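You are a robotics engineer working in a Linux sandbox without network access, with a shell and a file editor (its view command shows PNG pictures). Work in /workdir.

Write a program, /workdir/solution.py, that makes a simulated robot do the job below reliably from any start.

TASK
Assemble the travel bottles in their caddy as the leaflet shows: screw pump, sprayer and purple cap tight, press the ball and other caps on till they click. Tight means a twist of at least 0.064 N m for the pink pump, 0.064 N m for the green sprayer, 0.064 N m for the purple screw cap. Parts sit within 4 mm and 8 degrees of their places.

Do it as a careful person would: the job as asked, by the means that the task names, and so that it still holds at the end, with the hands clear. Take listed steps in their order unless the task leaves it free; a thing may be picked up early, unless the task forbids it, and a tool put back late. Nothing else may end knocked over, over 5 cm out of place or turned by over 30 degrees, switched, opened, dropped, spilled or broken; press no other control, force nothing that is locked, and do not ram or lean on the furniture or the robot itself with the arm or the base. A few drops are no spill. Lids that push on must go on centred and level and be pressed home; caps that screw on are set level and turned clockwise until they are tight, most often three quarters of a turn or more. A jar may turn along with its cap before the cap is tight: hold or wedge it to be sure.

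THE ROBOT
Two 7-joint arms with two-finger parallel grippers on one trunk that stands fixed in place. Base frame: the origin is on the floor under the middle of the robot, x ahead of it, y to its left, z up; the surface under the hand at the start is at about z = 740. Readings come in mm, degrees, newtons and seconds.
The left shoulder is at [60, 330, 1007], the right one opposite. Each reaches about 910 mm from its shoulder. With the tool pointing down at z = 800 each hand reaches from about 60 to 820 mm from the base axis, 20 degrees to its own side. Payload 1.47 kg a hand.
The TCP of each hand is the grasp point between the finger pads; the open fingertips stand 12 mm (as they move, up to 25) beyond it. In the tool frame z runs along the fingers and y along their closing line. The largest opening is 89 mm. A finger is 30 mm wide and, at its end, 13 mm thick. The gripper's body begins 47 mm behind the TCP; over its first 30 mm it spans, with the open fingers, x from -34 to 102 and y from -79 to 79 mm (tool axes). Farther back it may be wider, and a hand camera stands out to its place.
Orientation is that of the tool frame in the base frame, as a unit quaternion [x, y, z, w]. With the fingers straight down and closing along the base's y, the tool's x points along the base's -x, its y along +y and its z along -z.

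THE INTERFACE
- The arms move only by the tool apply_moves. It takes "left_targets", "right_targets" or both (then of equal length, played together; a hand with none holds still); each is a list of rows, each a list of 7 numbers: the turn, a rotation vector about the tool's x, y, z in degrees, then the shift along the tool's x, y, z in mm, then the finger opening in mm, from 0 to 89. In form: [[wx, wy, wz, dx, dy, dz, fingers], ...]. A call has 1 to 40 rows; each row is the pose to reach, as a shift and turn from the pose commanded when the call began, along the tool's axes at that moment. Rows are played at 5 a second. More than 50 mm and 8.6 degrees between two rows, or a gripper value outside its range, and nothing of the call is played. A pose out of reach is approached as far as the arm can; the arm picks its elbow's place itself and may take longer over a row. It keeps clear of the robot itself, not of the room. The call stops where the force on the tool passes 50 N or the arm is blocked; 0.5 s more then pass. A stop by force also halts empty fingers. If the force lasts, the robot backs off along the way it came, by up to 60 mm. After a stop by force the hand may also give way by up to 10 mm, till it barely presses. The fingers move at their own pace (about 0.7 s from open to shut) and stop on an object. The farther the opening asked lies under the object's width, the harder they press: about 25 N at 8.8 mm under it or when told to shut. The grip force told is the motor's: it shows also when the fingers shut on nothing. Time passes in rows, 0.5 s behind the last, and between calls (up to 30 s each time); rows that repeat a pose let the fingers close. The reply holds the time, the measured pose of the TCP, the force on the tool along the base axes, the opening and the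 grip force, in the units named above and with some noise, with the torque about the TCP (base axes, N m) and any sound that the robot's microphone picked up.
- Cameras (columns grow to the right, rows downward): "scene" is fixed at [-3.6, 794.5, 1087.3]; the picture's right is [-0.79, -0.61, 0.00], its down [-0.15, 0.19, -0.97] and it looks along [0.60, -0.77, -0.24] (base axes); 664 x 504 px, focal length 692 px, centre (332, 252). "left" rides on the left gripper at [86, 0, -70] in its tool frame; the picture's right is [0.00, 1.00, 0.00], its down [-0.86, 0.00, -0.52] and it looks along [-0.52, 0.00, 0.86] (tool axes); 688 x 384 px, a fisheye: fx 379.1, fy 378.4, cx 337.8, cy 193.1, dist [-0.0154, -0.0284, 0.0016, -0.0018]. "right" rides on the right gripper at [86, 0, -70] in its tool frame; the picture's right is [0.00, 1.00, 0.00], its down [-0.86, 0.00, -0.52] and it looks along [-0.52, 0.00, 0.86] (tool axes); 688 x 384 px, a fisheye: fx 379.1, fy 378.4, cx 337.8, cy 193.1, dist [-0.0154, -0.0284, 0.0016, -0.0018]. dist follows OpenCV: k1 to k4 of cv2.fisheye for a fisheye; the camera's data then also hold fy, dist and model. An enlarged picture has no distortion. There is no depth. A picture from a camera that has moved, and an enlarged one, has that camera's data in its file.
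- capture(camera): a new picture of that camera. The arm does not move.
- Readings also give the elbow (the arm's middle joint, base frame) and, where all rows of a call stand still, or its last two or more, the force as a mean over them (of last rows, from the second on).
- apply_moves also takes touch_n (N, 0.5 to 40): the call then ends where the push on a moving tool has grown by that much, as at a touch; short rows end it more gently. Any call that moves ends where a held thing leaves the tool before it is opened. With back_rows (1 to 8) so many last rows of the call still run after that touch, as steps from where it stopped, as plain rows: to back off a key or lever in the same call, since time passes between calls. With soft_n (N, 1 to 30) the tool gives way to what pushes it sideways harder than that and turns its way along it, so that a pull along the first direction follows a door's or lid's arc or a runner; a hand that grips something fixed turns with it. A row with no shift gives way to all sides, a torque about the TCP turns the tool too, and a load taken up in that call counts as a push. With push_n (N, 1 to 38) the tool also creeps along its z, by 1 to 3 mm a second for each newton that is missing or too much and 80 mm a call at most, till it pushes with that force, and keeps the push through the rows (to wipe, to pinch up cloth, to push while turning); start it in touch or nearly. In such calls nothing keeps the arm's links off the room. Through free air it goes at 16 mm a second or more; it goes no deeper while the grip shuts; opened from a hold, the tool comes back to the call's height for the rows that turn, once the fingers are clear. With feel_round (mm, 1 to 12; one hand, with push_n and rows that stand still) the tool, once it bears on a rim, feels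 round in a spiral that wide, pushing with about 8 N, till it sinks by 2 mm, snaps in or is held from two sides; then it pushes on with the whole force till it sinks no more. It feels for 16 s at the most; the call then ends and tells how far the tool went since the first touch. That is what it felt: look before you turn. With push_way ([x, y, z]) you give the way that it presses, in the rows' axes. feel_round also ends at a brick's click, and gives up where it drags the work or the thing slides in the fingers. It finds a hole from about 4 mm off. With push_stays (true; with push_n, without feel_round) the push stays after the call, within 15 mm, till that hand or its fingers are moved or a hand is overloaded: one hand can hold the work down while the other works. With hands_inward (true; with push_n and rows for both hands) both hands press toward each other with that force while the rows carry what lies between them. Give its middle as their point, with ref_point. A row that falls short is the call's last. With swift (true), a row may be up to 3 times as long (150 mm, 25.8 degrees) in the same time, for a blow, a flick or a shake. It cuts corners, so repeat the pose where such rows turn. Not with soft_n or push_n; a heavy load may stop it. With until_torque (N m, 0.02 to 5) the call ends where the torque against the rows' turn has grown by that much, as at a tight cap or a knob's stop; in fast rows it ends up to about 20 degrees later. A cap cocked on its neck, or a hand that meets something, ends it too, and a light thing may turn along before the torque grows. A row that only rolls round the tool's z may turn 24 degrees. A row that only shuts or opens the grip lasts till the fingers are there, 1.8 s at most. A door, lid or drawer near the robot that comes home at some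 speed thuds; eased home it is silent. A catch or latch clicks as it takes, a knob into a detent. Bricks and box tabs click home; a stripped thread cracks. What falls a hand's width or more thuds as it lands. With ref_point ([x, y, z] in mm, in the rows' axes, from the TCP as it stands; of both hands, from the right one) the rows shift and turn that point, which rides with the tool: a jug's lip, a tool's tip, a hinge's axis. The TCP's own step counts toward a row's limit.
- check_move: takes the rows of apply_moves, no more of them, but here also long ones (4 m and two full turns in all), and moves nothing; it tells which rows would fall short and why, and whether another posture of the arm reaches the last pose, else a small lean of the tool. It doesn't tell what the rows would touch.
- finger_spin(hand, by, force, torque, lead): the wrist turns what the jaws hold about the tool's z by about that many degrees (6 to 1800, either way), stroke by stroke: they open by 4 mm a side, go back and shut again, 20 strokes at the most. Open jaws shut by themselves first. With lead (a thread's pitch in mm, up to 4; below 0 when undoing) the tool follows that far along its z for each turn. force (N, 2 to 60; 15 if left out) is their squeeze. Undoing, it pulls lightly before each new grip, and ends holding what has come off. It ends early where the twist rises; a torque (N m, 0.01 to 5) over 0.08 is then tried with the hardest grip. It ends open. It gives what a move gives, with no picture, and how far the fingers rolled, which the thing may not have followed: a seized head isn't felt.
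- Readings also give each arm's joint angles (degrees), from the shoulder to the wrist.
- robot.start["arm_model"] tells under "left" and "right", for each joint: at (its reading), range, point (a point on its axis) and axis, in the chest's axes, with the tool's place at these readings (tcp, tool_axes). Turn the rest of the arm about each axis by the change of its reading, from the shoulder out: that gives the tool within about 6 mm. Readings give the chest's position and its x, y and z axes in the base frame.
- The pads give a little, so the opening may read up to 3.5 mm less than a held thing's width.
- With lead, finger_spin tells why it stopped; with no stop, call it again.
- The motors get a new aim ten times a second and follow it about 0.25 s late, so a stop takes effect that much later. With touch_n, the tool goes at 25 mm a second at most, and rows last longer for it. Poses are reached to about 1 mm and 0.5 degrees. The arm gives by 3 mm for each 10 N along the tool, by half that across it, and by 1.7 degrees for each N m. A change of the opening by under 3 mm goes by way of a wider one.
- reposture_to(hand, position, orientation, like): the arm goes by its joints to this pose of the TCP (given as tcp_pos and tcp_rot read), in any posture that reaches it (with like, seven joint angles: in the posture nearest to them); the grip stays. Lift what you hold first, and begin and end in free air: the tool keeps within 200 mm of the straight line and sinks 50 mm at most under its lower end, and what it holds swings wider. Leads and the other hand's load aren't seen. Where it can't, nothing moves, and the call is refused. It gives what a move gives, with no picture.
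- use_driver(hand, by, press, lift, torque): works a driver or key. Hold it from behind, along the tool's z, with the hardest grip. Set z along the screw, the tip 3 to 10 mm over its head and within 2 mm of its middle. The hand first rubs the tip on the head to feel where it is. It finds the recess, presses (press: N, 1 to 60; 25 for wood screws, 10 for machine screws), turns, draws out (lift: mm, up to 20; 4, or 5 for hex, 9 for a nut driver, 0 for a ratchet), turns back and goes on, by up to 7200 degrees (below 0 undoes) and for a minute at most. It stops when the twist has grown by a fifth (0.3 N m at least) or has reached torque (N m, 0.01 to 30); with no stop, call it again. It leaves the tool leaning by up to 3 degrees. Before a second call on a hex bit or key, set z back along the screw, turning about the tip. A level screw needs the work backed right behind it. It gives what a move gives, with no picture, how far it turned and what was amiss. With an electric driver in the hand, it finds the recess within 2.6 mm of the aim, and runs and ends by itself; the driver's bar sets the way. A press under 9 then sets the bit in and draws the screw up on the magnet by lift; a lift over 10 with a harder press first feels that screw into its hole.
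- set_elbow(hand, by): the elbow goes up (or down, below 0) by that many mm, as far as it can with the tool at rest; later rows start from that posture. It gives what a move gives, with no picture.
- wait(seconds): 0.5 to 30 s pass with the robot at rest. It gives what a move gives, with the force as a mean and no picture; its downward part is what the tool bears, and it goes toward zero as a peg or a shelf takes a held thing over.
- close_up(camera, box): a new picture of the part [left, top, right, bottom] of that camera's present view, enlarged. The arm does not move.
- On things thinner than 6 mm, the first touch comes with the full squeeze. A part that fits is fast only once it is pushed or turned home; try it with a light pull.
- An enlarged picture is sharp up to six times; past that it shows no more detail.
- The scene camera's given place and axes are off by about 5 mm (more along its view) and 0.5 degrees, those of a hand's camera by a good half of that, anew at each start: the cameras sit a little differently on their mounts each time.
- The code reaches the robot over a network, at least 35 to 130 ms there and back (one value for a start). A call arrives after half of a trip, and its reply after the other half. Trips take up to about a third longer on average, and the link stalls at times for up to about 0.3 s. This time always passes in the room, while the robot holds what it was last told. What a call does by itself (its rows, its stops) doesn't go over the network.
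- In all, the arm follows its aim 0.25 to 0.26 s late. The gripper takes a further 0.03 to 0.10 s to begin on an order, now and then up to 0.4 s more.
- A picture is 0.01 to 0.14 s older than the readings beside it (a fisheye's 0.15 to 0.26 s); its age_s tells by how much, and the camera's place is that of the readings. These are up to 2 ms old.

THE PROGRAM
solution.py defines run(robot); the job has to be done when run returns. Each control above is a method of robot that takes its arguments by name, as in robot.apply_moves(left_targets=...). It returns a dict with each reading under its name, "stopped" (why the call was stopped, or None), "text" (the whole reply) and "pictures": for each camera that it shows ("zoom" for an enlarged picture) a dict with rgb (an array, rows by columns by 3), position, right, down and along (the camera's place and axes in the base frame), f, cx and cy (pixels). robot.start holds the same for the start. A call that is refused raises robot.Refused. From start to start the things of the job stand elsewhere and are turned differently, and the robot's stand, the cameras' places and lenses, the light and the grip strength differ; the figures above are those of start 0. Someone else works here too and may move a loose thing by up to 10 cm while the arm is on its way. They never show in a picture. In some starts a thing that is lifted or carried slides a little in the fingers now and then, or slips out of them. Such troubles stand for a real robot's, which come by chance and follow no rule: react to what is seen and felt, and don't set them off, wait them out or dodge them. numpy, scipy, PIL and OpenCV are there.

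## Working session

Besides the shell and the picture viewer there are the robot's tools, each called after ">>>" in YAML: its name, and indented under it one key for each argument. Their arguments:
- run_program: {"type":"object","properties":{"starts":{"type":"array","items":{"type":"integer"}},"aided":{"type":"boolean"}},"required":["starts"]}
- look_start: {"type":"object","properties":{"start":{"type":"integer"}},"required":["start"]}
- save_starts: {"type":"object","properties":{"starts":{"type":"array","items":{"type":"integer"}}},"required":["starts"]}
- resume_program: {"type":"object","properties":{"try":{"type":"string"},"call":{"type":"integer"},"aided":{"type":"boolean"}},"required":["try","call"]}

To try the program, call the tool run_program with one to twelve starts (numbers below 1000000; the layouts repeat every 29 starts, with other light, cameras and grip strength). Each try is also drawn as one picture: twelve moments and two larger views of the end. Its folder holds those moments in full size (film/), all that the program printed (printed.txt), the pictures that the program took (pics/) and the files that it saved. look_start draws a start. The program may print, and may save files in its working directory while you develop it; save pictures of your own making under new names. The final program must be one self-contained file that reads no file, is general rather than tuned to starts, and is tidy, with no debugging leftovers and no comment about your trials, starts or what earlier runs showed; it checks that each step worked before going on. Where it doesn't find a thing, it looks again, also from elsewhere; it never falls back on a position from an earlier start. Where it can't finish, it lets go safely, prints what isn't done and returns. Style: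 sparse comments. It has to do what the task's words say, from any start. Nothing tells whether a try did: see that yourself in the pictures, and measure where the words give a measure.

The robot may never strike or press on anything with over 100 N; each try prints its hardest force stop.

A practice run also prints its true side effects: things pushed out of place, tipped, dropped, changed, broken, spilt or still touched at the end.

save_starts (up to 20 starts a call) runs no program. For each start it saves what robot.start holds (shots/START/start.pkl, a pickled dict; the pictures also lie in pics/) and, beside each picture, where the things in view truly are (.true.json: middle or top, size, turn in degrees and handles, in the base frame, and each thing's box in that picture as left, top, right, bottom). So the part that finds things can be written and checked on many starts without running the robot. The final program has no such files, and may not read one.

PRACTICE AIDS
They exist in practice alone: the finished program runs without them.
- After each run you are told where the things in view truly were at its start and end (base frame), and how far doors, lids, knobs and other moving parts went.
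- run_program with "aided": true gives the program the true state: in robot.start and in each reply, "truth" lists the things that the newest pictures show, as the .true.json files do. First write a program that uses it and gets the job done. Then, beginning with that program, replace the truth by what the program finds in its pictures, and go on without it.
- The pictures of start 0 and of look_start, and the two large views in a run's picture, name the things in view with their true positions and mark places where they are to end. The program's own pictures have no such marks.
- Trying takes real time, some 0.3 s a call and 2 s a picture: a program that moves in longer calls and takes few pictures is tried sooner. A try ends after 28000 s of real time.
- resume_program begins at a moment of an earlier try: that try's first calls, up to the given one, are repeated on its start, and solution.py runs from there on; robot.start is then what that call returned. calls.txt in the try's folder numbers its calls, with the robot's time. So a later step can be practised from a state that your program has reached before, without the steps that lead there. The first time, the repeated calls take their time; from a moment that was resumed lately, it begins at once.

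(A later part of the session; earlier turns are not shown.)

```bash
cd /workdir/dev; cat p5_scene.py p6_plan.py
```

```text
def votes(views, colour, points):
    """The share of the views that see a colour at each point."""
    seen = [view.clear(points) for view in views]
    return sum(view.share(colour, points) * s for view, s in zip(views, seen)) / (sum(seen) + 0.5)


def best_views(views, point, others, count=5):
    usable = [v for v in views if v.clear(point + lattice(20, 20)).mean() > 0.7
              and not any(t.hides(v.eye, point[None] + 8 * UP)[0] for t in others)]
    return sorted(usable, key=lambda v: v.pixel_size(point))[:count]


def yawed(angles):
    return turn(np.multiply.outer(np.asarray(angles, float), UP))


def tipped(tilt, step, span=360.0):
    return [upright(np.cos(np.radians(tilt)) * UP + np.sin(np.radians(tilt)) * h)
            for h in heading(np.arange(0.0, span, step))]


FLAT = dict(shift=(20.0, 20.0, 0.01), twist=(0.01, 0.01, 10.0))


class Scene:
    """Where everything is; a thing that is in a hand or not yet found has no place."""

    def __init__(self):
        self.board, self.rack, self.caddy = make_board(), make_rack(), make_caddy()
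        self.leaflet, self.basket, self.shirt = make_leaflet(), make_basket(), make_shirt()
        self.steps = make_steps()
        self.parts = sum(self.steps, [])
        self.mounted, self.whites = [], None

    @property
    def table(self):
        return self.board.p[2] - 8.0

    @property
    def wall(self):
        """The y of the wall and window beyond the table's left end."""
        return 550.0 if self.board.p is None else self.board.p[1] + 650.0

    def furniture(self):
        return [t for t in (self.leaflet, self.basket, self.shirt, self.rack) if t.p is not None]

    def things(self, *without):
        names = [t.name for t in without]
        return [t for t in (*self.furniture(), self.caddy, *self.parts) if t.p is not None and t.name not in names]

    def loose(self):
        return [part for part in self.parts if part not in self.mounted]

    def stack(self, cup):
        return [part for part in self.mounted if part.cup == cup]

    def foot(self, cup):
        stack = self.stack(cup)
        return stack[0].p if stack else self.caddy.point([CUPS[cup], 0.0, 4.0])

    def seat(self, part):
        return part.at(self.foot(part.cup) + part.rest * UP, np.eye(3))

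    def headroom(self, part):
        """How far over its seat a part is clear of what it goes on."""
        below = max(t.point(t.corners)[:, 2].max() for t in (self.caddy, *self.stack(part.cup)))
        return max(35.0, below + 16.0 - self.seat(part).p[2] - part.corners[:, 2].min())

    def inset(self, points):
        """How far points lie inside the board's edge."""
        x, y, _ = np.moveaxis(abs(self.board.local(points)), -1, 0)
        return np.minimum(280.0 - x, 140.0 - y)

    def floor(self, points):
        return self.table + 8.0 * (self.inset(points) > -1.0)

    def room(self, points, p, R, things, far=16.0):
        """For each tool pose, how near the points that ride with the tool come to anything."""
        if not len(p):
            return np.zeros(0)
        world = (p[:, None] + points @ R.swapaxes(1, 2)).astype(np.float32)
        low, high = world.min((0, 1)) - far, world.max((0, 1)) + far
        gaps = np.minimum(2.0 * (world[..., 2] - self.floor(world)) - 1.5, far)
        for thing in things:
            if (thing.centre + thing.size > low).all() and (thing.centre - thing.size < high).all():
                gaps = np.minimum(gaps, thing.gap(world, far))
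        return gaps.min(1)

    def field(self, step, height):
        """A grid over the board and its surroundings."""
        return self.board.point(np.stack(np.broadcast_arrays(*np.ogrid[-420:420:step, -260:290:step], height), -1))

    def find_board(self, views):
        grid = np.stack(np.broadcast_arrays(*np.ogrid[150:900:5, -550:600:5], TABLE + 8.0), -1)
        felt = ndimage.binary_opening(votes(views, 'felt', grid) > 0.4, iterations=2)
        labels, count = ndimage.label(ndimage.binary_dilation(felt, iterations=4))
        if not count:
            raise Trouble('the board is not in sight')
        spots = grid[felt & (labels == np.bincount(labels[felt]).argmax())][:, :2]
        centre, (a, b), slant = cv2.minAreaRect(spots.astype(np.float32))
        yaw = (slant if a > b else slant + 90.0) % 180.0 - 180.0
        self.board.p, self.board.R = np.array([*centre, TABLE + 8.0]), yawed(yaw)
        fit(self.board, views, (30, 15, 8, 4), **FLAT)

    def find_furniture(self, views):
        fit(self.board, views, (8, 4), **FLAT)
        for thing, offset, yaw in ((self.leaflet, (235, 20, -8), 0), (self.basket, (90, 475, -8), 0),
                                   (self.shirt, (40, -495, -8), 0)):
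            thing.p, thing.R = self.board.p + offset, yawed(yaw)
            found = sweep(thing, views, yawed(np.arange(-20, 21, 5)), lattice(80, 10), 8.0)
            fit(found, views, (12, 8, 4), **FLAT)
            thing.p, thing.R = found.p, found.R
        self.rack.p, self.rack.R = self.board.point([160, 85, 0]), self.board.R

    def find_rack(self, views):
        near, tried = best_views(views, self.rack.centre, []), []
        for span, step, slant in ((24, 4, 8), (104, 8, 32)):
            found = sweep(self.rack, near, yawed(np.arange(-slant, slant + 1, step)) @ self.rack.R, lattice(span, step), 3.0)
            tried.append((fit(found, near, (5, 3, 2), **FLAT), found))
            if tried[0][0] > 0.35:
                break
        found = max(tried, key=lambda pair: pair[0])[1]
        self.rack.p, self.rack.R = found.p, found.R

    def outside(self, points, things, margin):
        return np.min([t.gap(points, margin + 1) for t in things], 0) > margin

    def find_caddy(self, views):
        grid = self.field(4, 9.0)
        free = self.outside(grid - 7 * UP, self.furniture(), 0.0)
        probes = [(x, y, 'white') for x in (-86, -30, 30, 86) for y in (-21, 21)]
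        probes += [(x + dx, -25, colour) for colour, x in CUPS.items() for dx in (-7, 7)]
        maps = {c: ndimage.maximum_filter(votes(views, c, grid) * free, 2) for c in ('white', *CUPS)}
        turns = yawed(np.arange(0, 360, 4))
        scores = np.array([sum(np.roll(maps[c], -np.round((R @ [x, y, 0])[:2] / 4).astype(int), (0, 1))
                               for x, y, c in probes) for R in turns])
        k, *cell = np.unravel_index(scores.argmax(), scores.shape)
        self.shift_caddy(grid[tuple(cell)] - 9 * UP, self.board.R @ turns[k])
        near = best_views(views, self.caddy.centre, self.furniture(), 6)
        whole = joined([self.caddy, *self.mounted])
        whole = sweep(whole, near, yawed([-3, 0, 3]) @ whole.R, lattice(8, 2), 1.5)
        self.shift_caddy(whole.p, whole.R)
        self.check_caddy(near)
        for bottle in self.steps[0]:
            if self.stack(bottle.cup) == [bottle] and likeness(bottle, near, self.things(bottle), 2.0) < 0.2:
                self.mounted.remove(bottle)

    def shift_caddy(self, p, R):
        for part in self.mounted:
            part.p = p + R @ self.caddy.local(part.p)
        self.caddy.p, self.caddy.R = p, R

    def check_caddy(self, views, cup=None, doubtful=()):
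        """Fits the caddy with all that it holds, then the bottle in one cup."""
        carried = [part for part in self.mounted if part not in doubtful]
        whole = joined([self.caddy, *carried])
        if fit(whole, views, others=[*doubtful, *self.things(self.caddy, *self.mounted)], **FLAT) < 0.25:
            raise Trouble('the caddy is not where it was')
        self.shift_caddy(whole.p, whole.R)
        parts = [part for part in carried if part.cup == cup]
        if parts:
            stack = joined(parts)
            if fit(stack, views, (2.5, 1.5, 1), (2, 2, 0.01), 0.01, [*doubtful, *self.things(*parts)]) < 0.25:
                raise Trouble(f'the {parts[0].name} is not in its cup')
            shift = stack.p - parts[0].p
            for part in self.stack(cup):
                part.p = part.p + shift

    def sits(self, part, foot):
        offset = part.p - foot
        return np.hypot(*offset[:2]) < 4 and angle(part.axis, UP) < 8 and part.home - 4 < offset[2] < part.rest + 3.5

    def check_mounted(self, views, part):
        """Fits a part that has been put on; returns how high it sits over the cup's floor."""
        self.check_caddy(views, part.cup, [part])
        foot = self.caddy.point([CUPS[part.cup], 0.0, 4.0]) if part.kind == 'bottle' else self.foot(part.cup)
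        twin = part.at(part.p, np.eye(3))
        if fit(twin, views, (7, 5, 3, 1.5), (0.3, 0.3, 8), 2, self.things(part)) < 0.2 or not self.sits(twin, foot):
            if not part.engaged:
                self.mounted.remove(part)
            raise Trouble(f'the {part.name} does not sit right')
        if part.kind != 'bottle':
            part.p = np.array([*foot[:2], twin.p[2]])
        return twin.p[2] - foot[2]

    def in_holder(self, part):
        return part.kind == 'ball' and np.linalg.norm(part.p - self.rack.point(HOLDER)) < 6

    def check_loose(self, views, part):
        """Fits a part that stands or lies about; one view only tells how it has moved over the table."""
        others, expected = self.things(part), part.centre
        if self.in_holder(part):
            whole = joined([self.rack, part])
            fit(whole, views, (4, 2.5, 1.5), (3, 3, 0.01), (0.01, 0.01, 0.3), self.things(part, self.rack))
            part.p = whole.point(HOLDER)
            there = likeness(part, views, [self.rack.at(whole.p, whole.R)], 1.5) > 0.17
        elif len(views) == 1:
            there = fit(part, views, (4, 2.5, 1.5), (4, 4, 0.01), (0.01, 0.01, 3), others) > 0.25
        else:
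            there = fit(part, views, others=others) > 0.3
            self.settle(views, part)
        if not there:
            part.missed.append(expected)
            raise Trouble(f'the {part.name} is not where it was')

    def settle(self, views, part):
        """Tells the ends of a cap or the ball apart, and sets a part square."""
        others, twins = self.things(part), [part]
        if part.kind == 'cap':
            ends = part.point([[0.0, 0.0, 0.0], [0.0, 0.0, part.corners[:, 2].max()]])
            doubt = 1.2 if part.axis[2] > 0.7 else 0.5 * part.handled
            if self.hollow(views, part, ends[1], part.axis) - self.hollow(views, part, ends[0], -part.axis) > doubt:
                part.p, part.R = ends[1], upright(-part.axis)
        if part.kind == 'ball':
            twins.append(part.at(part.point(22.0 * UP), upright(-part.axis)))
            fit(twins[1], views, others=others)
        best = max(twins, key=lambda twin: (0.8 + 0.2 * self.square(views, twin)) * likeness(twin, views, others))
        part.p, part.R = best.p, best.R

    def square(self, views, part):
        """Stands or lays a part flat on the surface, if the views allow it."""
        lying = part.kind != 'bottle' and abs(part.axis[2]) < 0.4
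        if part.kind == 'pump' or not lying and part.axis[2] < 0.9:
            return False
        R = upright(part.axis * [1, 1, 0] if lying else UP)
        twin = part.at(part.centre - R @ part.middle, R)
        twin.p[2] = self.floor(twin.centre) + lying * part.radius
        others, sunk = self.things(part), abs(twin.centre[2] - part.centre[2])
        score = fit(twin, views, (2.5, 1.5), (5, 5, 0.3), (0.01, 0.01, 10), others)
        if sunk > 4 or angle(twin.axis, part.axis) > 6 and score < 0.9 * likeness(part, views, others):
            return False
        part.p, part.R = twin.p, twin.R
        return True

    def hollow(self, views, part, end, normal):
        """Evidence from enlarged views that an end of a cap is open: its top shows as a plain disc, or glares."""
        grid = lattice(13, 0.25).reshape(105, 105, 3)
        points, evidence = end + grid @ part.R.T, 0.0
        probes = points[20:-20:8, 20:-20:8].reshape(-1, 3)
        for view in views:
            hidden = np.any([~view.clear(probes), *(t.hides(view.eye, probes) for t in self.things(part))], 0)
            if view.dist is None and unit(view.eye - end) @ normal > 0.3 and hidden.mean() < 0.15:
                patch = np.dstack([view.sample(channel, points) for channel in cv2.split(view.logs())])
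                slopes = np.array(np.gradient(cv2.GaussianBlur(patch, (0, 0), 1.4)[::2, ::2], 0.5, axis=(0, 1)))
                slope = np.sqrt((slopes ** 2).sum((0, 3)))
                least = min(np.percentile(slope[np.linalg.norm(grid[::2, ::2] - shift, axis=-1) < 10], 80)
                            for shift in lattice(2.5, 0.5))
                glare = np.mean(patch.min(-1)[np.linalg.norm(grid, axis=-1) < 9] > np.log(190.0))
                evidence += -1.0 if glare > 0.12 else np.clip((least - 0.145) / 0.04, -1, 1)
        return evidence

    def spots(self, views, colour):
        """Places where the views agree on a colour, outside all that is known."""
        grid = np.array([self.field(5, height) for height in ((2.0, 10.0) if colour == 'white' else (4.0, 15.0, 40.0))])
        agreed = votes(views, colour, grid) * self.outside(grid, self.things(), 2.0)
        if colour == 'white':  # much else is white: only a small blob counts, and not what was there at first
            if self.whites is None:
                self.whites = ndimage.maximum_filter(agreed, (1, 3, 3))
            agreed *= self.outside(grid[0], self.things(), 3.0)
            agreed -= np.maximum(ndimage.percentile_filter(agreed, 75, (1, 9, 9)), 0.7 * self.whites)
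        agreed = ndimage.gaussian_filter(agreed, (0, 1, 1)).max(0)
        agreed *= (agreed == ndimage.maximum_filter(agreed, 3)) & self.outside(grid[1], self.furniture(), 5.0)
        spots = []
        while agreed.max() > 0.3 and len(spots) < 6:
            p = grid[0][np.unravel_index(agreed.argmax(), agreed.shape)]
            agreed[np.linalg.norm(grid[0] - p, axis=-1) < 20] = 0
            spots.append(np.array([*p[:2], self.floor(p)]))
        return spots

    def guesses(self, part, spot, views):
        """The part, fitted to the views in each of the ways it may rest near the spot."""
        radius = part.radius
        ways = {'bottle': [([np.eye(3)], 30.5), (tipped(88, 30), radius + 2), (tipped(45, 45), 36.0)],
                'pump': [(tipped(95, 20), radius), (tipped(120, 20), radius + 4)],
                'cap': [([np.eye(3)], 14.0), (tipped(90, 30), radius)],
                'ball': [([np.eye(3)], 11.0), (tipped(90, 30), radius)]}[part.kind]
        found = []
        for turns, height in ways:
            start = part.at(spot + height * UP - part.middle, np.eye(3))
            twin = sweep(start, views[:4], turns, lattice(radius, radius / 3, (-3.0, 3.0)), 2.5)
            found.append((fit(twin, views, (7, 4, 2.5)), twin))
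        return found

    def find_parts(self, views, wanted):
        for part in wanted:
            part.p = None
        for colour in dict.fromkeys(part.colour for part in wanted):
            spots = self.spots(views, colour)
            for part in (part for part in wanted if part.colour == colour):
                self.find_part(views, part, spots)

    def find_part(self, views, part, spots):
        """Takes the best fit near one of the spots; a place where a close look found nothing counts for less."""
        known, tried = self.things(), []
        for spot in spots if part.kind != 'ball' or part.handled or part.missed else ():
            near = best_views(views, spot + 10 * UP, self.furniture())
            if near and self.outside(spot + 12 * UP, known, -4.0):
                tried += self.guesses(part, spot, near)
        tried = [(score, twin) for score, twin in tried if self.outside(twin.centre, known, 4.0)
                 and twin.point(twin.corners)[:, 2].min() > self.table - 5]
        if part.handled:
            twin = self.seat(part)
            tried.append((fit(twin, best_views(views, twin.centre, []), (7, 4, 2.5), others=known), twin))
        if part.kind == 'ball':
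            tried.append((0.3, part.at(self.rack.point(HOLDER), np.eye(3))))
        tried = [(score * 0.6 ** sum(np.linalg.norm(twin.centre - p) < 12 for p in part.missed), twin)
                 for score, twin in tried if score > 0.2]
        if tried:
            twin = max(tried, key=lambda pair: pair[0])[1]
            part.p, part.R = twin.p, twin.R
            if not self.in_holder(part):
                near = best_views(views, part.centre, self.furniture(), 8)
                fit(part, near, (3, 2, 1.5), others=[*self.mounted])
                self.settle(near, part)

    def shelves(self, part, arms):
        """Ways for a part to come down on the freest spots of the board."""
        grid = self.field(20, 0.0).reshape(-1, 3)
        grid = grid[self.inset(grid) > 40]
        room = np.min([t.gap(grid + 10 * UP, 100.0) for t in self.things(part)], 0)
        score = room - np.max([np.linalg.norm((grid - arm.shoulder)[:, :2], axis=1) for arm in arms], 0).clip(520) / 4
        for spot in part.shelved:
            score[np.linalg.norm(grid - spot, axis=1) < 60] -= 40
        places = []
        for _ in range(3):
            spot = grid[score.argmax()]
            score[np.linalg.norm(grid - spot, axis=1) < 70] = -np.inf
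            places += [part.at(spot, np.eye(3))] * (part.kind != 'pump')
            height = part.radius + 4.0 * (part.kind != 'ball')
            places += [part.at(spot + height * UP - R @ part.middle, R) for R in tipped(90, 45)]
        return places


def shell(xs, ys, zs, step):
    """Points on the faces of a box."""
    lines = [np.linspace(a, b, int(np.ceil(abs(b - a) / step)) + 1) for a, b in (xs, ys, zs)]
    grid = np.stack(np.meshgrid(*lines, indexing='ij'), -1)
    inner = np.zeros(grid.shape[:3], bool)
    inner[1:-1, 1:-1, 1:-1] = True
    return grid[~inner]


@functools.cache
def hand_points(opening, closing=0.0):
    """The surface of the closing fingers, the gripper, its camera and the room the wrist may take, in the tool frame."""
    tip, w = fingertip(opening), opening / 2
    wedge = shell((-15, 15), (0, 1), (0, 54), 7.5)
    wedge = np.concatenate([wedge, (wedge * [1, 0.5, 1])[(wedge[:, 1] > 0) & ((abs(wedge[:, 0]) == 15) | (wedge[:, 2] == 0))]])
    x, share, depth = wedge.T
    wedge = np.column_stack([x, w - closing / 2 + share * (13.0 + closing / 2 + 0.41 * depth), tip - depth])
    finger = np.concatenate([wedge, shell((-15, 15), (w + 8, w + 35), (tip - 70, tip - 54), 15),
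                             shell((-8, 8), (w + 20, w + 36), (-85, -42), 16),
                             shell((-12.5, 12.5), [w - closing / 2] * 2, (tip, tip), 2.5)])
    wrist = [r * heading(np.arange(0.0, 360.0, 10.0)) + z * UP
             for z, r in ((-180, 70), (-195, 100), (-205, 125), (-230, 135), (-260, 135), (-290, 135))]
    return np.concatenate([finger, finger * [1, -1, 1], shell((-34, 34), (-50, 50), (-160, -47), 23),
                           shell((-55, -34), (-30, 30), (-118, -70), 16), shell((45, 102), (-15, 15), (-83, -57), 15), *wrist])


class Holds:
    """Ways for a part to lie between the pads: its place and axes in the tool frame, and a cost."""

    def __init__(self, p, R, cost):
        self.p, self.R, self.cost = np.array(p), np.array(R), np.array(cost)

    @classmethod
    def present(cls, arm):
        """The hold that an arm has, with some play for a grip that came out a little deep."""
        return cls([arm.load.p + 2.0 * UP], [arm.load.R], [0.0])

    @classmethod
    def of(cls, part):
        tip, half = fingertip(2 * part.radius), (part.grip[1] - part.grip[0]) / 2
        step = max(2.5, half / 6)
        pad = shell((-15, 15), (part.radius, part.radius), (tip - 39, tip), 4.0)
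        found = []
        for slant in SLANTS:
            R = turn([0.0, slant, 0.0]) @ DOWN_TOOL
            across, along = np.mgrid[-4:5, -8:9].reshape(2, -1, 1) * step
            middles = tip * UP + across * R[:, 0] + along * R[:, 2]
            x, _, z = np.moveaxis(middles[:, None] + np.arange(0.5 - half, half)[:, None] * R[:, 2], -1, 0)
            bite = np.minimum(np.minimum(15.0 - abs(x), tip - z), z - tip + 37.0)
            length, bite = (bite > 1).sum(1), bite.max(1)
            origins = middles - R[:, 2] * np.mean(part.grip)
            fits = (length >= min(11, 1.2 * half)) & (bite >= np.clip(0.42 * part.radius, 2.4, 4.5))
            fits &= origins[:, 2] + (part.corners @ R[2]).min() > -42
            fits[fits] = part.at(np.zeros(3), R).gap(pad - origins[fits, None], 1.0).min(1, initial=1.0) > -0.5
            costs = 1.5 * (1 - np.minimum(length / min(2 * half, 22), 1)) + np.maximum(9 - bite, 0) / 6
            costs += abs(across[:, 0]) / 12 * abs(np.cos(np.radians(slant))) ** 4 + 0.4 * (slant != 0)
            costs -= 6.0 * (part.kind == 'ball')  # its places are all tight
            found += [(p, R, cost) for p, cost in zip(origins[fits], costs[fits])]
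        return cls(*zip(*found))


def strain(arm, p, R):
    """A cost for tool poses that lean or come near the arm's limits."""
    lean = angle(R[:, :, 2], -UP)
    stretch, wrist = arm.stretch(p, R), abs(arm.wrist(p, R))
    spare = np.minimum(np.minimum(ARM_REACH - stretch, stretch - 200.0), p[:, 0] - 250.0 * R[:, 0, 2] - 160.0)
    across = np.linalg.norm((p - 150.0 * R[:, :, 2] - arm.shoulder * [1, -1, 1])[:, :2], axis=1)
    cost = (lean / 45) ** 2 + np.maximum(50 - spare, 0) / 40 + (wrist / 140) ** 4 + np.maximum(280 - across, 0) / 60
    return np.where((lean > 60) | (spare < 5) | (wrist > 160), np.inf, cost)


class Stances:
    """The tool poses with which an arm has a part at a given place: one for each hold and each turn about its axis."""

    def __init__(self, scene, arm, part, holds, things, lift):
        self.scene, self.arm, self.part, self.things, self.lift = scene, arm, part, things, lift
        self.points = hand_points(part.spread, part.spread - 2 * part.radius)
        lying = abs(part.axis[2]) < 0.94
        level = unit(cross(UP, part.axis if lying else heading(arm.outward(part.p))))
        level = unit(level - (level @ part.axis) * part.axis)
        frames = np.column_stack([cross(level, part.axis), level, part.axis]) @ yawed(np.arange(0, 360, 7.5 if lying else 15))
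        self.R = frames[None] @ holds.R.swapaxes(1, 2)[:, None]
        self.p = part.p - np.einsum('hsij,hj->hsi', self.R, holds.p)
        self.way = unit(UP - self.R[..., 2:, 1] * self.R[..., 1])
        hull = self.points[ConvexHull(self.points).vertices]
        lowest = self.p[..., 2] + (self.R[..., 2, :] @ hull.T).min(-1)
        open_ = (self.R[..., 2, 2] < -0.5) & (lowest > scene.floor(part.centre) + 1.4)
        self.cost = np.full(open_.shape, np.inf)
        if open_.any():
            p, R = self.p[open_], self.R[open_]
            self.cost[open_] = np.maximum(strain(arm, p, R), strain(arm, p + lift * self.way[open_], R))
        self.checked = np.zeros(len(self.cost), bool)

    def check(self, hold):
        """Adds the cost of tight places on the way in."""
        for offset in (0.0, 0.3, 0.6, 1.0):
            left = np.isfinite(self.cost[hold])
            if self.checked[hold] or not left.any():
                break
            p = self.p[hold, left] + offset * self.lift * self.way[hold, left]
            room = self.scene.room(self.points, p, self.R[hold, left], self.things, 7.0)
            self.cost[hold, left] += np.where(room < 0.0, np.inf, (7.0 - room) / (6.0 if offset else 3.0) + 5.0 * (room < 1.3))
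        self.checked[hold] = True

    def pose(self, hold, spin=None):
        k = hold, self.cost[hold].argmin() if spin is None else spin
        return self.p[k], self.R[k], self.way[k] * self.lift

    def reached(self, hold, spin=None):
        """Asks the robot whether it reaches a pose; if not, strikes off all that are like it."""
        p, R, back = self.pose(hold, spin)
        self.arm.job.make_room(self.arm)
        over = self.arm.drawn_in(np.array([*p[:2], max(self.arm.aim_p[2], p[2] + 80)]), R)
        if self.arm.can_follow(self.arm.path([(over, R), (p + back, R), (p, R)])):
            return True
        self.shun(R, np.inf)
        return False

    def shun(self, R, cost):
        self.cost[alike(self.R, R, 18.0)] += cost


def cheapest(holds, chains, limit=np.inf, confirm=True):
    """The best hold and chain of stances; a chain is all that one arm has to do with one hold."""
    while chains:
        totals = np.array([holds.cost + sum(s.cost.min(1) for s in chain) for chain in chains])
        k, hold = np.unravel_index(totals.argmin(), totals.shape)
        if not totals[k, hold] < limit:
            return None
        unchecked = [s for s in chains[k] if not s.checked[hold]]
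        if unchecked:
            unchecked[0].check(hold)
        elif not confirm or all(s.reached(hold) for s in chains[k]):
            return totals[k, hold], hold, chains[k]
    return None
```

```bash
cd /workdir/dev; sed -n 1,400p p7_job.py
```

```text
class Job:
    def __init__(self, robot):
        self.robot, self.reply = robot, robot.start
        self.arms = [Arm(self, 'left'), Arm(self, 'right')]
        self.scene = Scene()
        self.finished, self.setbacks = [], collections.Counter()
        self.current, self.dragged = self.scene.caddy, np.zeros(3)
        self.clicked, self.unsure = False, True

    def call(self, name, **arguments):
        reply = getattr(self.robot, name)(**arguments)
        if 'left_tcp_pos' in reply:
            self.reply = reply
        self.clicked |= 'snap' in reply['text'] or 'click' in reply['text']
        return reply

    # Getting about

    def follow(self, paths):
        """Runs a path for each of the arms at once, in stages; returns why they were cut short, or None."""
        done, count = 0, max(map(len, paths.values()))
        while done < count:
            end = min(done + min(arm.tuck() for arm in paths), count)
            stage = {arm: (path + path[-1:] * count)[max(done - 1, 0):end] for arm, path in paths.items()}
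            reply = self.call('apply_moves', **{f'{arm.side}_targets': arm.rows(poses) for arm, poses in stage.items()})
            cuts = [arm.arrived(poses[-1], reply) for arm, poses in stage.items()]
            if any(cuts):
                return next(filter(None, cuts))
            done = end
        return None

    def together(self, goals):
        self.follow({arm: arm.path([goal]) for arm, goal in zip(self.arms, goals)})

    def parking(self, arm):
        y = min(600.0 * arm.sign, self.scene.wall - 140.0)
        p = np.array([570.0 - 0.45 * abs(y), y, 1060.0])
        return p, attitude(arm.outward(p))

    def park(self, arm):
        if np.linalg.norm(arm.aim_p - self.parking(arm)[0]) > 20:
            self.route(arm, *self.parking(arm))

    def make_room(self, arm):
        self.park(self.arms[arm is self.arms[0]])
        arm.tuck(1190.0)
        if arm.cramped():
            arm.unwind()

    def travel(self, arm, p, R):
        self.make_room(arm)
        self.route(arm, p, R)

    def route(self, arm, p, R):
        path = self.clear_path(arm, p, R)
        if not path:
            arm.unwind()
            path = self.clear_path(arm, p, R)
        if not path:
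            raise Trouble(f'the {arm.side} arm finds no clear way')
        cut = self.follow({arm: path})
        if cut:
            raise Trouble(f'the {arm.side} arm was stopped on its way ({cut})')
        arm.tuck()

    def clear_path(self, arm, p, R):
        """The first way to a pose that is clear; it may be tight only near its ends."""
        scene, points = self.scene, arm.points()
        things, ends = scene.things(), np.array([arm.aim_p, p])
        tight = scene.room(points, ends, np.array([arm.aim_R, R]), things) - 2.0
        ways, refusals = [*self.low_ways(arm, p, R), *self.high_ways(arm, p, R)], 0
        for k, goals in enumerate(ways):
            if refusals > 2 and k < len(ways) - 5:
                continue
            fine_p, fine_R = (np.array(column) for column in zip(*arm.path(goals, 16.0)))
            need = (tight + 0.1 * np.linalg.norm((fine_p[:, None] - ends)[..., :2], axis=-1)).min(1).clip(max=14.0)
            if all((scene.room(points, fine_p[s], fine_R[s], things) >= need[s]).all() for s in (np.s_[2::5], np.s_[:])):
                if arm.can_follow(arm.path(goals)):
                    return arm.path(goals, 28.0 if arm.load else 48.0)
                refusals += 1
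        return None

    def high_ways(self, arm, p, R):
        """Up, across and down; far ways lead over all loose things."""
        ends, axes = np.array([arm.aim_p, p]), np.array([arm.aim_R, R])
        heights = ends[:, 2]
        if np.linalg.norm((p - arm.aim_p)[:2]) > 80:
            heights = np.maximum(heights, self.scene.board.p[2] + 130.0 - (axes[:, 2] @ arm.points().T).min(1))
        for rise, draw in ((0, 0), (40, 0), (40, 80), (100, 40), (160, 140)):
            over = [np.array([*q[:2], max(z, heights.min() + rise)]) for q, z in zip(ends, heights)]
            over = [arm.drawn_in(q, M, draw) if q[2] > end[2] else q for q, M, end in zip(over, axes, ends)]
            goals = [(over[0], arm.aim_R)] * 2 * int(over[0][2] > ends[0, 2]) + [(over[1], R)]
            yield goals + [(over[1], R), (p, R)] * int(over[1][2] > p[2])

    def low_ways(self, arm, p, R):
        """Ways that keep a load low and off the table's edge till it is beside its goal, the safest first."""
        scene, ways = self.scene, []
        if arm.load is None or not arm.grips(arm.load):
            return ways
        depths = (np.array([arm.aim_R[2], R[2]]) @ arm.points().T).min(1)
        for level, aside in itertools.product((22.0, 52.0, 98.0), [np.zeros(3), *80.0 * heading(np.arange(0.0, 360.0, 30.0))]):
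            first, second = scene.board.p[2] + level - depths
            top, via = max(second, p[2]), (p + aside)[:2]
            stops = [np.array(q) for q in ([*via, second], [*via, top], [*p[:2], top], p)]
            goals = [(np.array([*arm.aim_p[:2], first]), arm.aim_R)] * 2 * int(first > arm.aim_p[2] + 3.0)
            goals += [(q, R) for k, q in enumerate(stops) if k == 0 or np.any(q != stops[k - 1]) for _ in range(2)]
            load = np.array([q + M @ arm.load.centre for q, M in arm.path(goals, 28.0)])
            exposed = 1.0 + np.maximum(scene.board.p[0] + 50.0 - load[:, 0], 0) / 60.0
            exposed *= 1 + within(scene.caddy.local(load), (-110, -45, 0), (110, 45, 500))
            ways.append((exposed @ (load[:, 2] - scene.table), goals))
        return [goals for _, goals in sorted(ways, key=lambda way: way[0])]

    # Looking

    def survey_views(self, shift):
        """Pictures of the board and its surroundings from both hands, high above it."""
        views = []
        for x, y, z, yaw, lean in SURVEY:
            goals = []
            for arm in self.arms:
                R = attitude(yaw * arm.sign, [0.0, -lean, 0.0])
                p = self.scene.board.p * [1, 1, 0] + [x + shift, y * arm.sign, z]
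                goals.append((arm.drawn_in(p, R), R))
            self.together(goals)
            views += [arm.look() for arm in self.arms]
        return views

    def first_survey(self, shift):
        self.together([(np.array([300.0 + shift, 170.0 * arm.sign, 1080.0]), attitude(-160.0 * arm.sign)) for arm in self.arms])
        views = [arm.look() for arm in self.arms]
        self.balance(views)
        self.scene.find_board(views)
        views += self.survey_views(shift)
        self.balance(views)
        calibrate(self.arms, views, self.scene.board)
        self.scene.find_furniture(views)
        self.find_all(views)

    def balance(self, views):
        for arm in self.arms:
            arm.cast = colour_cast([view for view in views if view.arm is arm])
        for view in views:
            view.layers.clear()

    def find_all(self, views):
        self.together([self.parking(arm) for arm in self.arms])
        self.scene.find_rack(views)
        self.scene.find_caddy(views)
        self.finished = [part for part in self.finished if part in self.scene.mounted]
        held = [arm.part for arm in self.arms]
        self.scene.find_parts(views, [part for part in self.scene.loose() if part not in held])
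        self.unsure = False

    def survey(self, shift):
        for arm in self.arms:
            self.park(arm)
        self.find_all(self.survey_views(shift))

    def examine(self, arm, thing, points):
        """Two enlarged pictures of a thing from different sides; of a lying cap, one of each end."""
        scene, target = self.scene, points.mean(0)
        outward = arm.outward(target)
        leans = [np.zeros(3), *np.concatenate([lean * heading(outward + np.arange(0.0, 360.0, 45.0)) for lean in (15, 30, 45)])]
        yaws, leans = np.tile(np.arange(-135, 136, 22.5), len(leans)), np.repeat(leans, 13, 0)
        R = attitude(outward + yaws, leans)
        p = target - 130.0 * R[:, :, 2]
        rays = unit(p + R @ LENS - target)
        cost = strain(arm, p, R)
        free = np.flatnonzero(np.isfinite(cost))
        cost[free[scene.room(arm.points(), p[free], R[free], scene.things()) < 15]] = np.inf
        lying, facing = abs(thing.axis[2]) < 0.7, rays @ thing.axis
        by_ends = lying and getattr(thing, 'kind', '') == 'cap'
        for k in np.flatnonzero(np.isfinite(cost)):
            probes = thing.centre + (lattice(6, 6) @ thing.R.T + 14.0 * np.sign(facing[k]) * thing.axis if by_ends
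                                     else lattice(8, 8, (6.0,)))
            cost[k] += 6 * np.any([t.hides(p[k] + R[k] @ LENS, probes) for t in scene.things(thing)], 0).mean()
        sight = cross(rays, thing.axis) if lying else rays
        pairs = abs(yaws[:, None] - yaws) / 200 + np.maximum(35 - angle(sight[:, None], sight), 0) / 4
        if by_ends:
            cost += 8.0 * np.maximum(0.78 - abs(facing), 0)
            pairs = np.where(facing[:, None] * facing < 0, 0.0, 3.0 + pairs)
        views, last = [], None
        for _ in range(6):
            total = cost + (pairs[last] if views else (pairs + cost).min(1) + abs(yaws - arm.wrist_now()) / 200)
            k = total.argmin()
            if len(views) == 2 or np.isinf(total[k]):
                break
            try:
                self.travel(arm, p[k], R[k])
                views, last = views + [arm.look(points)], k
            except Trouble:
                cost[alike(R, R[k], 25.0)] = np.inf
        if not views:
            raise Trouble(f'no good view of the {thing.name}')
        return views

    # Planning

    def taking(self, arm, part, holds, *without):
        lift = 105.0 if part.kind == 'pump' and part.axis[2] > 0.7 else 55.0
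        stances = Stances(self.scene, arm, part, holds, self.scene.things(part, *without), lift)
        for R in part.tried:
            stances.shun(R, 2.0)
        return stances

    def seating(self, arm, part, holds):
        return Stances(self.scene, arm, self.scene.seat(part), holds, self.scene.things(part), self.scene.headroom(part))

    def plan(self, part, limit=COMFORT, confirm=True):
        """The best way to bring a part to its seat with one hold."""
        holds = Holds.of(part)
        chains = [[self.taking(arm, part, holds), self.seating(arm, part, holds)] for arm in self.arms]
        return cheapest(holds, chains, limit, confirm)

    def best_shelf(self, part, held, holds, firsts, onward):
        """The best place to put a part down at, and the plan for it.

        held: the part as it is gripped. firsts: the stances that come before, for each arm that may do it.
        onward: whether it has to go on to its seat from there."""
        scene, things, own = self.scene, self.scene.things(part), Holds.of(part)
        seats = [self.seating(arm, part, own) for arm in self.arms]
        limit, best = 5 * COMFORT, None
        for place in scene.shelves(part, self.arms):
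            rest = 0.0
            if onward:
                rest = cheapest(own, [[Stances(scene, s.arm, place, own, things, 55.0), s] for s in seats], COMFORT, False)
                rest = rest[0] if rest else np.inf
            if rest < limit:
                chains = [[*firsts[arm], Stances(scene, arm, held.at(place.p, place.R), holds, things, 40.0)] for arm in firsts]
                found = cheapest(holds, chains, limit - rest, False)
                if found:
                    limit, best = rest + found[0], (place, found[2])
        return best

    # Taking and putting

    def close_on(self, arm, part, p, R):
        """From over a part, with open fingers: down, and shut."""
        if arm.steer(p, R, touch_n=4.0) and np.linalg.norm(arm.pose()[0] - p) > 2.0:
            raise Trouble(f'something is in the way to the {part.name}')
        arm.trim(p, 0.9)
        arm.grip(0.0)
        if not arm.grips(part):
            raise Trouble(f'the fingers missed the {part.name}')

    def take(self, part, found):
        _, hold, (stances, *_) = found
        arm, (p, R, back) = stances.arm, stances.pose(hold)
        before = stances.part.at(part.p, part.R)
        part.tried.append(R)
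        arm.opening = before.spread
        self.travel(arm, p + back, R)
        self.scene.check_loose([arm.look(part.point(part.corners))], part)
        change = turn(swing(before.axis, part.axis))
        p, R = part.centre + change @ (p - before.centre), change @ R
        arm.steer(p + 0.5 * back, R)
        self.close_on(arm, before, p, R)
        place = part.at(part.p, part.R)
        arm.hold(before.at(part.p, part.R))
        arm.part, part.p, part.handled = part, None, True
        arm.go(arm.aim_p + 6.0 * unit(back))
        if arm.play(self.way_out(arm, back - 30.0 * unit(back)), touch_n=2.5) and arm.grips(before):
            arm.steer(p, touch_n=3.0)
            self.release(arm, place)
            raise Trouble(f'the {part.name} is caught')
        arm.check_grip()
        part.tried, part.missed = [], []
        return arm

    def way_out(self, arm, back):
        """Lifts the hand: straight, or first sideways where something hangs over it or its load."""
        scene, ways = self.scene, []
        for side in [np.zeros(3), *(far * h for far in (40.0, 75.0) for h in heading(np.arange(0.0, 360.0, 45.0)))]:
            goals = arm.aim_p + [np.zeros(3), side, side + back, side + back + 50.0 * UP]
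            p = np.concatenate([np.linspace(a, b, 24) for a, b in zip(goals, goals[1:])])
            room = scene.room(arm.points(), p, np.tile(arm.aim_R, (len(p), 1, 1)), scene.things(), 2.0)
            ways.append((room.min() - np.linalg.norm(side) / 50, goals[2 - side.any():3]))
        return arm.path([(p, arm.aim_R) for p in max(ways, key=lambda way: way[0])[1]], 20.0)

    def rise(self, arm):
        if arm.aim_p[2] < 950.0:
            arm.play(self.way_out(arm, arm.drawn_in(arm.aim_p + 70.0 * UP, arm.aim_R) - arm.aim_p))

    def check_load(self, arm, view):
        """Measures how the part lies in the hand. A large shift is a slide along the fingers; the pads allow none sideways."""
        before, axes = arm.held(), view.R
        kept, slid = before.shaded(), before.shaded()
        twist = (2.0, 1.0, 2.0) if before.kind == 'pump' else 0.5
        score = fit(kept, [view], (3, 2, 1.5, 1), (0.8 if before.kind == 'ball' else 0.3, 1.0, 0.25), twist, axes=axes)
        aside = (kept.centre - view.p) @ axes[:, 1]
        slid = sweep(slid, [view], [slid.R], np.arange(-4.0, 16.0)[:, None] * axes[:, 2] + aside * axes[:, 1], 1.0)
        other = fit(slid, [view], (3, 2, 1.5, 1), (0.2, 1.0, 1.0), np.add(twist, [0.0, 1.0, 0.0]), axes=axes)
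        found = slid if other > 1.08 * score else kept
        if max(score, other) > 0.35:
            aside = (found.centre - view.p) @ axes[:, 1]
            arm.load = arm.load.at((found.p - view.p) @ axes - [0.0, aside, 0.0], axes.T @ found.R)
            arm.mount[1] -= np.clip(0.8 * aside, -1.5, 1.5)

    def bring(self, arm, place, lift, *points):
        """Brings the held part over a place; returns a picture of the part and the points."""
        holds = Holds.present(arm)
        stances = Stances(self.scene, arm, arm.load.at(place.p, place.R), holds, self.scene.things(), lift)
        if not cheapest(holds, [[stances]]):
            raise Trouble(f'the {place.name} cannot be put in place as it is held')
        p, R, back = stances.pose(0)
        self.travel(arm, p + back, R)
        view = arm.look(np.concatenate([arm.held().point(place.corners), *points]))
        self.check_load(arm, view)
        view.place()
        return view

    def thread(self, arm, entry):
        """Lowers the held part to its entry; a tube or edge that lands on something starts again from one side."""
        over = np.array([*entry[:2], arm.pose()[0][2]])
        sides = heading(bearing(arm.aim_R[:, 1]) + np.array([90.0, -90.0, 0.0, 180.0]))
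        for offset in [np.zeros(3), *(3.2 if arm.part.kind == 'pump' else 1.8) * sides]:
            arm.trim(over + offset, 1.0)
            if not arm.steer(entry, touch_n=3.0):
                return entry
            height = arm.pose()[0][2]
            if not arm.grips(arm.part):
                break
            arm.go(arm.aim_p + 5.0 * UP)
            if height < entry[2] + 4.0:
                return entry + 3.0 * UP
            over[2] = height + 5.0
        raise Trouble(f'the {arm.part.name} met something on its way down')

    def insert(self, arm, seat):
        """Lowers the held part onto its seat; where it lands on the rim, it tries again close by."""
        part, (p, R) = arm.part, arm.pose()
        R = turn(swing(arm.held().axis, UP)) @ R
        seated = seat.p - R @ arm.load.p
        arm.steer(np.array([*seated[:2], p[2]]), R)
        entry = self.thread(arm, seated + (part.entry - part.rest + 3.5) * UP)
        for offset in [np.zeros(3), *1.6 * heading(np.arange(0.0, 720.0, 144.0)), *3.0 * heading(np.arange(0.0, 1080.0, 108.0))]:
            arm.trim(entry + offset, 0.5)
            arm.push(4.0, 8 + entry[2] - seated[2])
            height = arm.pose()[0][2] - seated[2]
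            if not arm.grips(part) or height < part.home - part.rest - 5.0:
                break
            if height < 3.0 + 2.0 * (part.kind == 'bottle'):
                return
            arm.go(arm.aim_p + (entry[2] - arm.pose()[0][2]) * UP)
        raise Trouble(f'the {part.name} did not go in')

    def release(self, arm, placed):
        part = arm.part
        arm.grip(arm.load.spread)
        part.p, part.R = placed.p, placed.R
        arm.part = arm.load = None
        arm.go(arm.aim_p + 50.0 * UP, step=25.0)

    def mouth(self, part):
        return self.scene.foot(part.cup) + lattice(22, 22, (part.entry - 24.0, part.entry))

    def put_on(self, part, found):
        """Has a close look at the part's seat, then fetches the part and sets it on."""
        scene, arm = self.scene, found[2][0].arm
        views = self.examine(arm, scene.seat(part), self.mouth(part))
        scene.check_caddy(views, part.cup)
        self.take(part, found)
        view = self.bring(arm, scene.seat(part), scene.headroom(part), self.mouth(part))
        arm.check_grip()
        view.cover([arm.load.point(solid.corners) for solid in part.body])
        if likeness(joined([scene.caddy, *scene.mounted]), [view], scene.furniture(), 2.5) < 0.15:
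            raise Trouble('the caddy has moved')
        for earlier in views:
            earlier.place()
        scene.check_caddy([*views, view], part.cup)
        self.clicked = False
        self.insert(arm, scene.seat(part))
        if part.kind != 'bottle' and not part.screws and not self.clicked:
            arm.push(PRESS, 12)
        self.release(arm, scene.seat(part))
        scene.mounted.append(part)
        part.engaged = self.clicked and part.kind != 'bottle' and not part.screws
        if part.kind == 'bottle' or part.engaged:
            scene.check_mounted([arm.look(self.surroundings(part))], part)
            self.finished.append(part)

    def put_down(self, arm, place):
        """Sets the held part down on the board."""
        arm.part.shelved.append(place.centre)
        self.bring(arm, place, 25.0 if arm.grips(arm.load) else 55.0)
        lowest = arm.held().point(place.corners)[:, 2].min() - self.scene.board.p[2]
        rest = arm.pose()[0] - lowest * UP
        arm.steer(rest + 4.0 * UP, touch_n=3.0)
        arm.push(2.5, 14)
        if arm.pose()[0][2] > rest[2] + 20.0 and arm.grips(arm.load):
            raise Trouble(f'something is in the way of the {place.name}')
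        self.release(arm, arm.held())

    def shelve(self, arm):
        for onward in (True, False):
            found = self.best_shelf(arm.part, arm.load, Holds.present(arm), {arm: []}, onward)
            if found:
                return self.put_down(arm, found[0])
```

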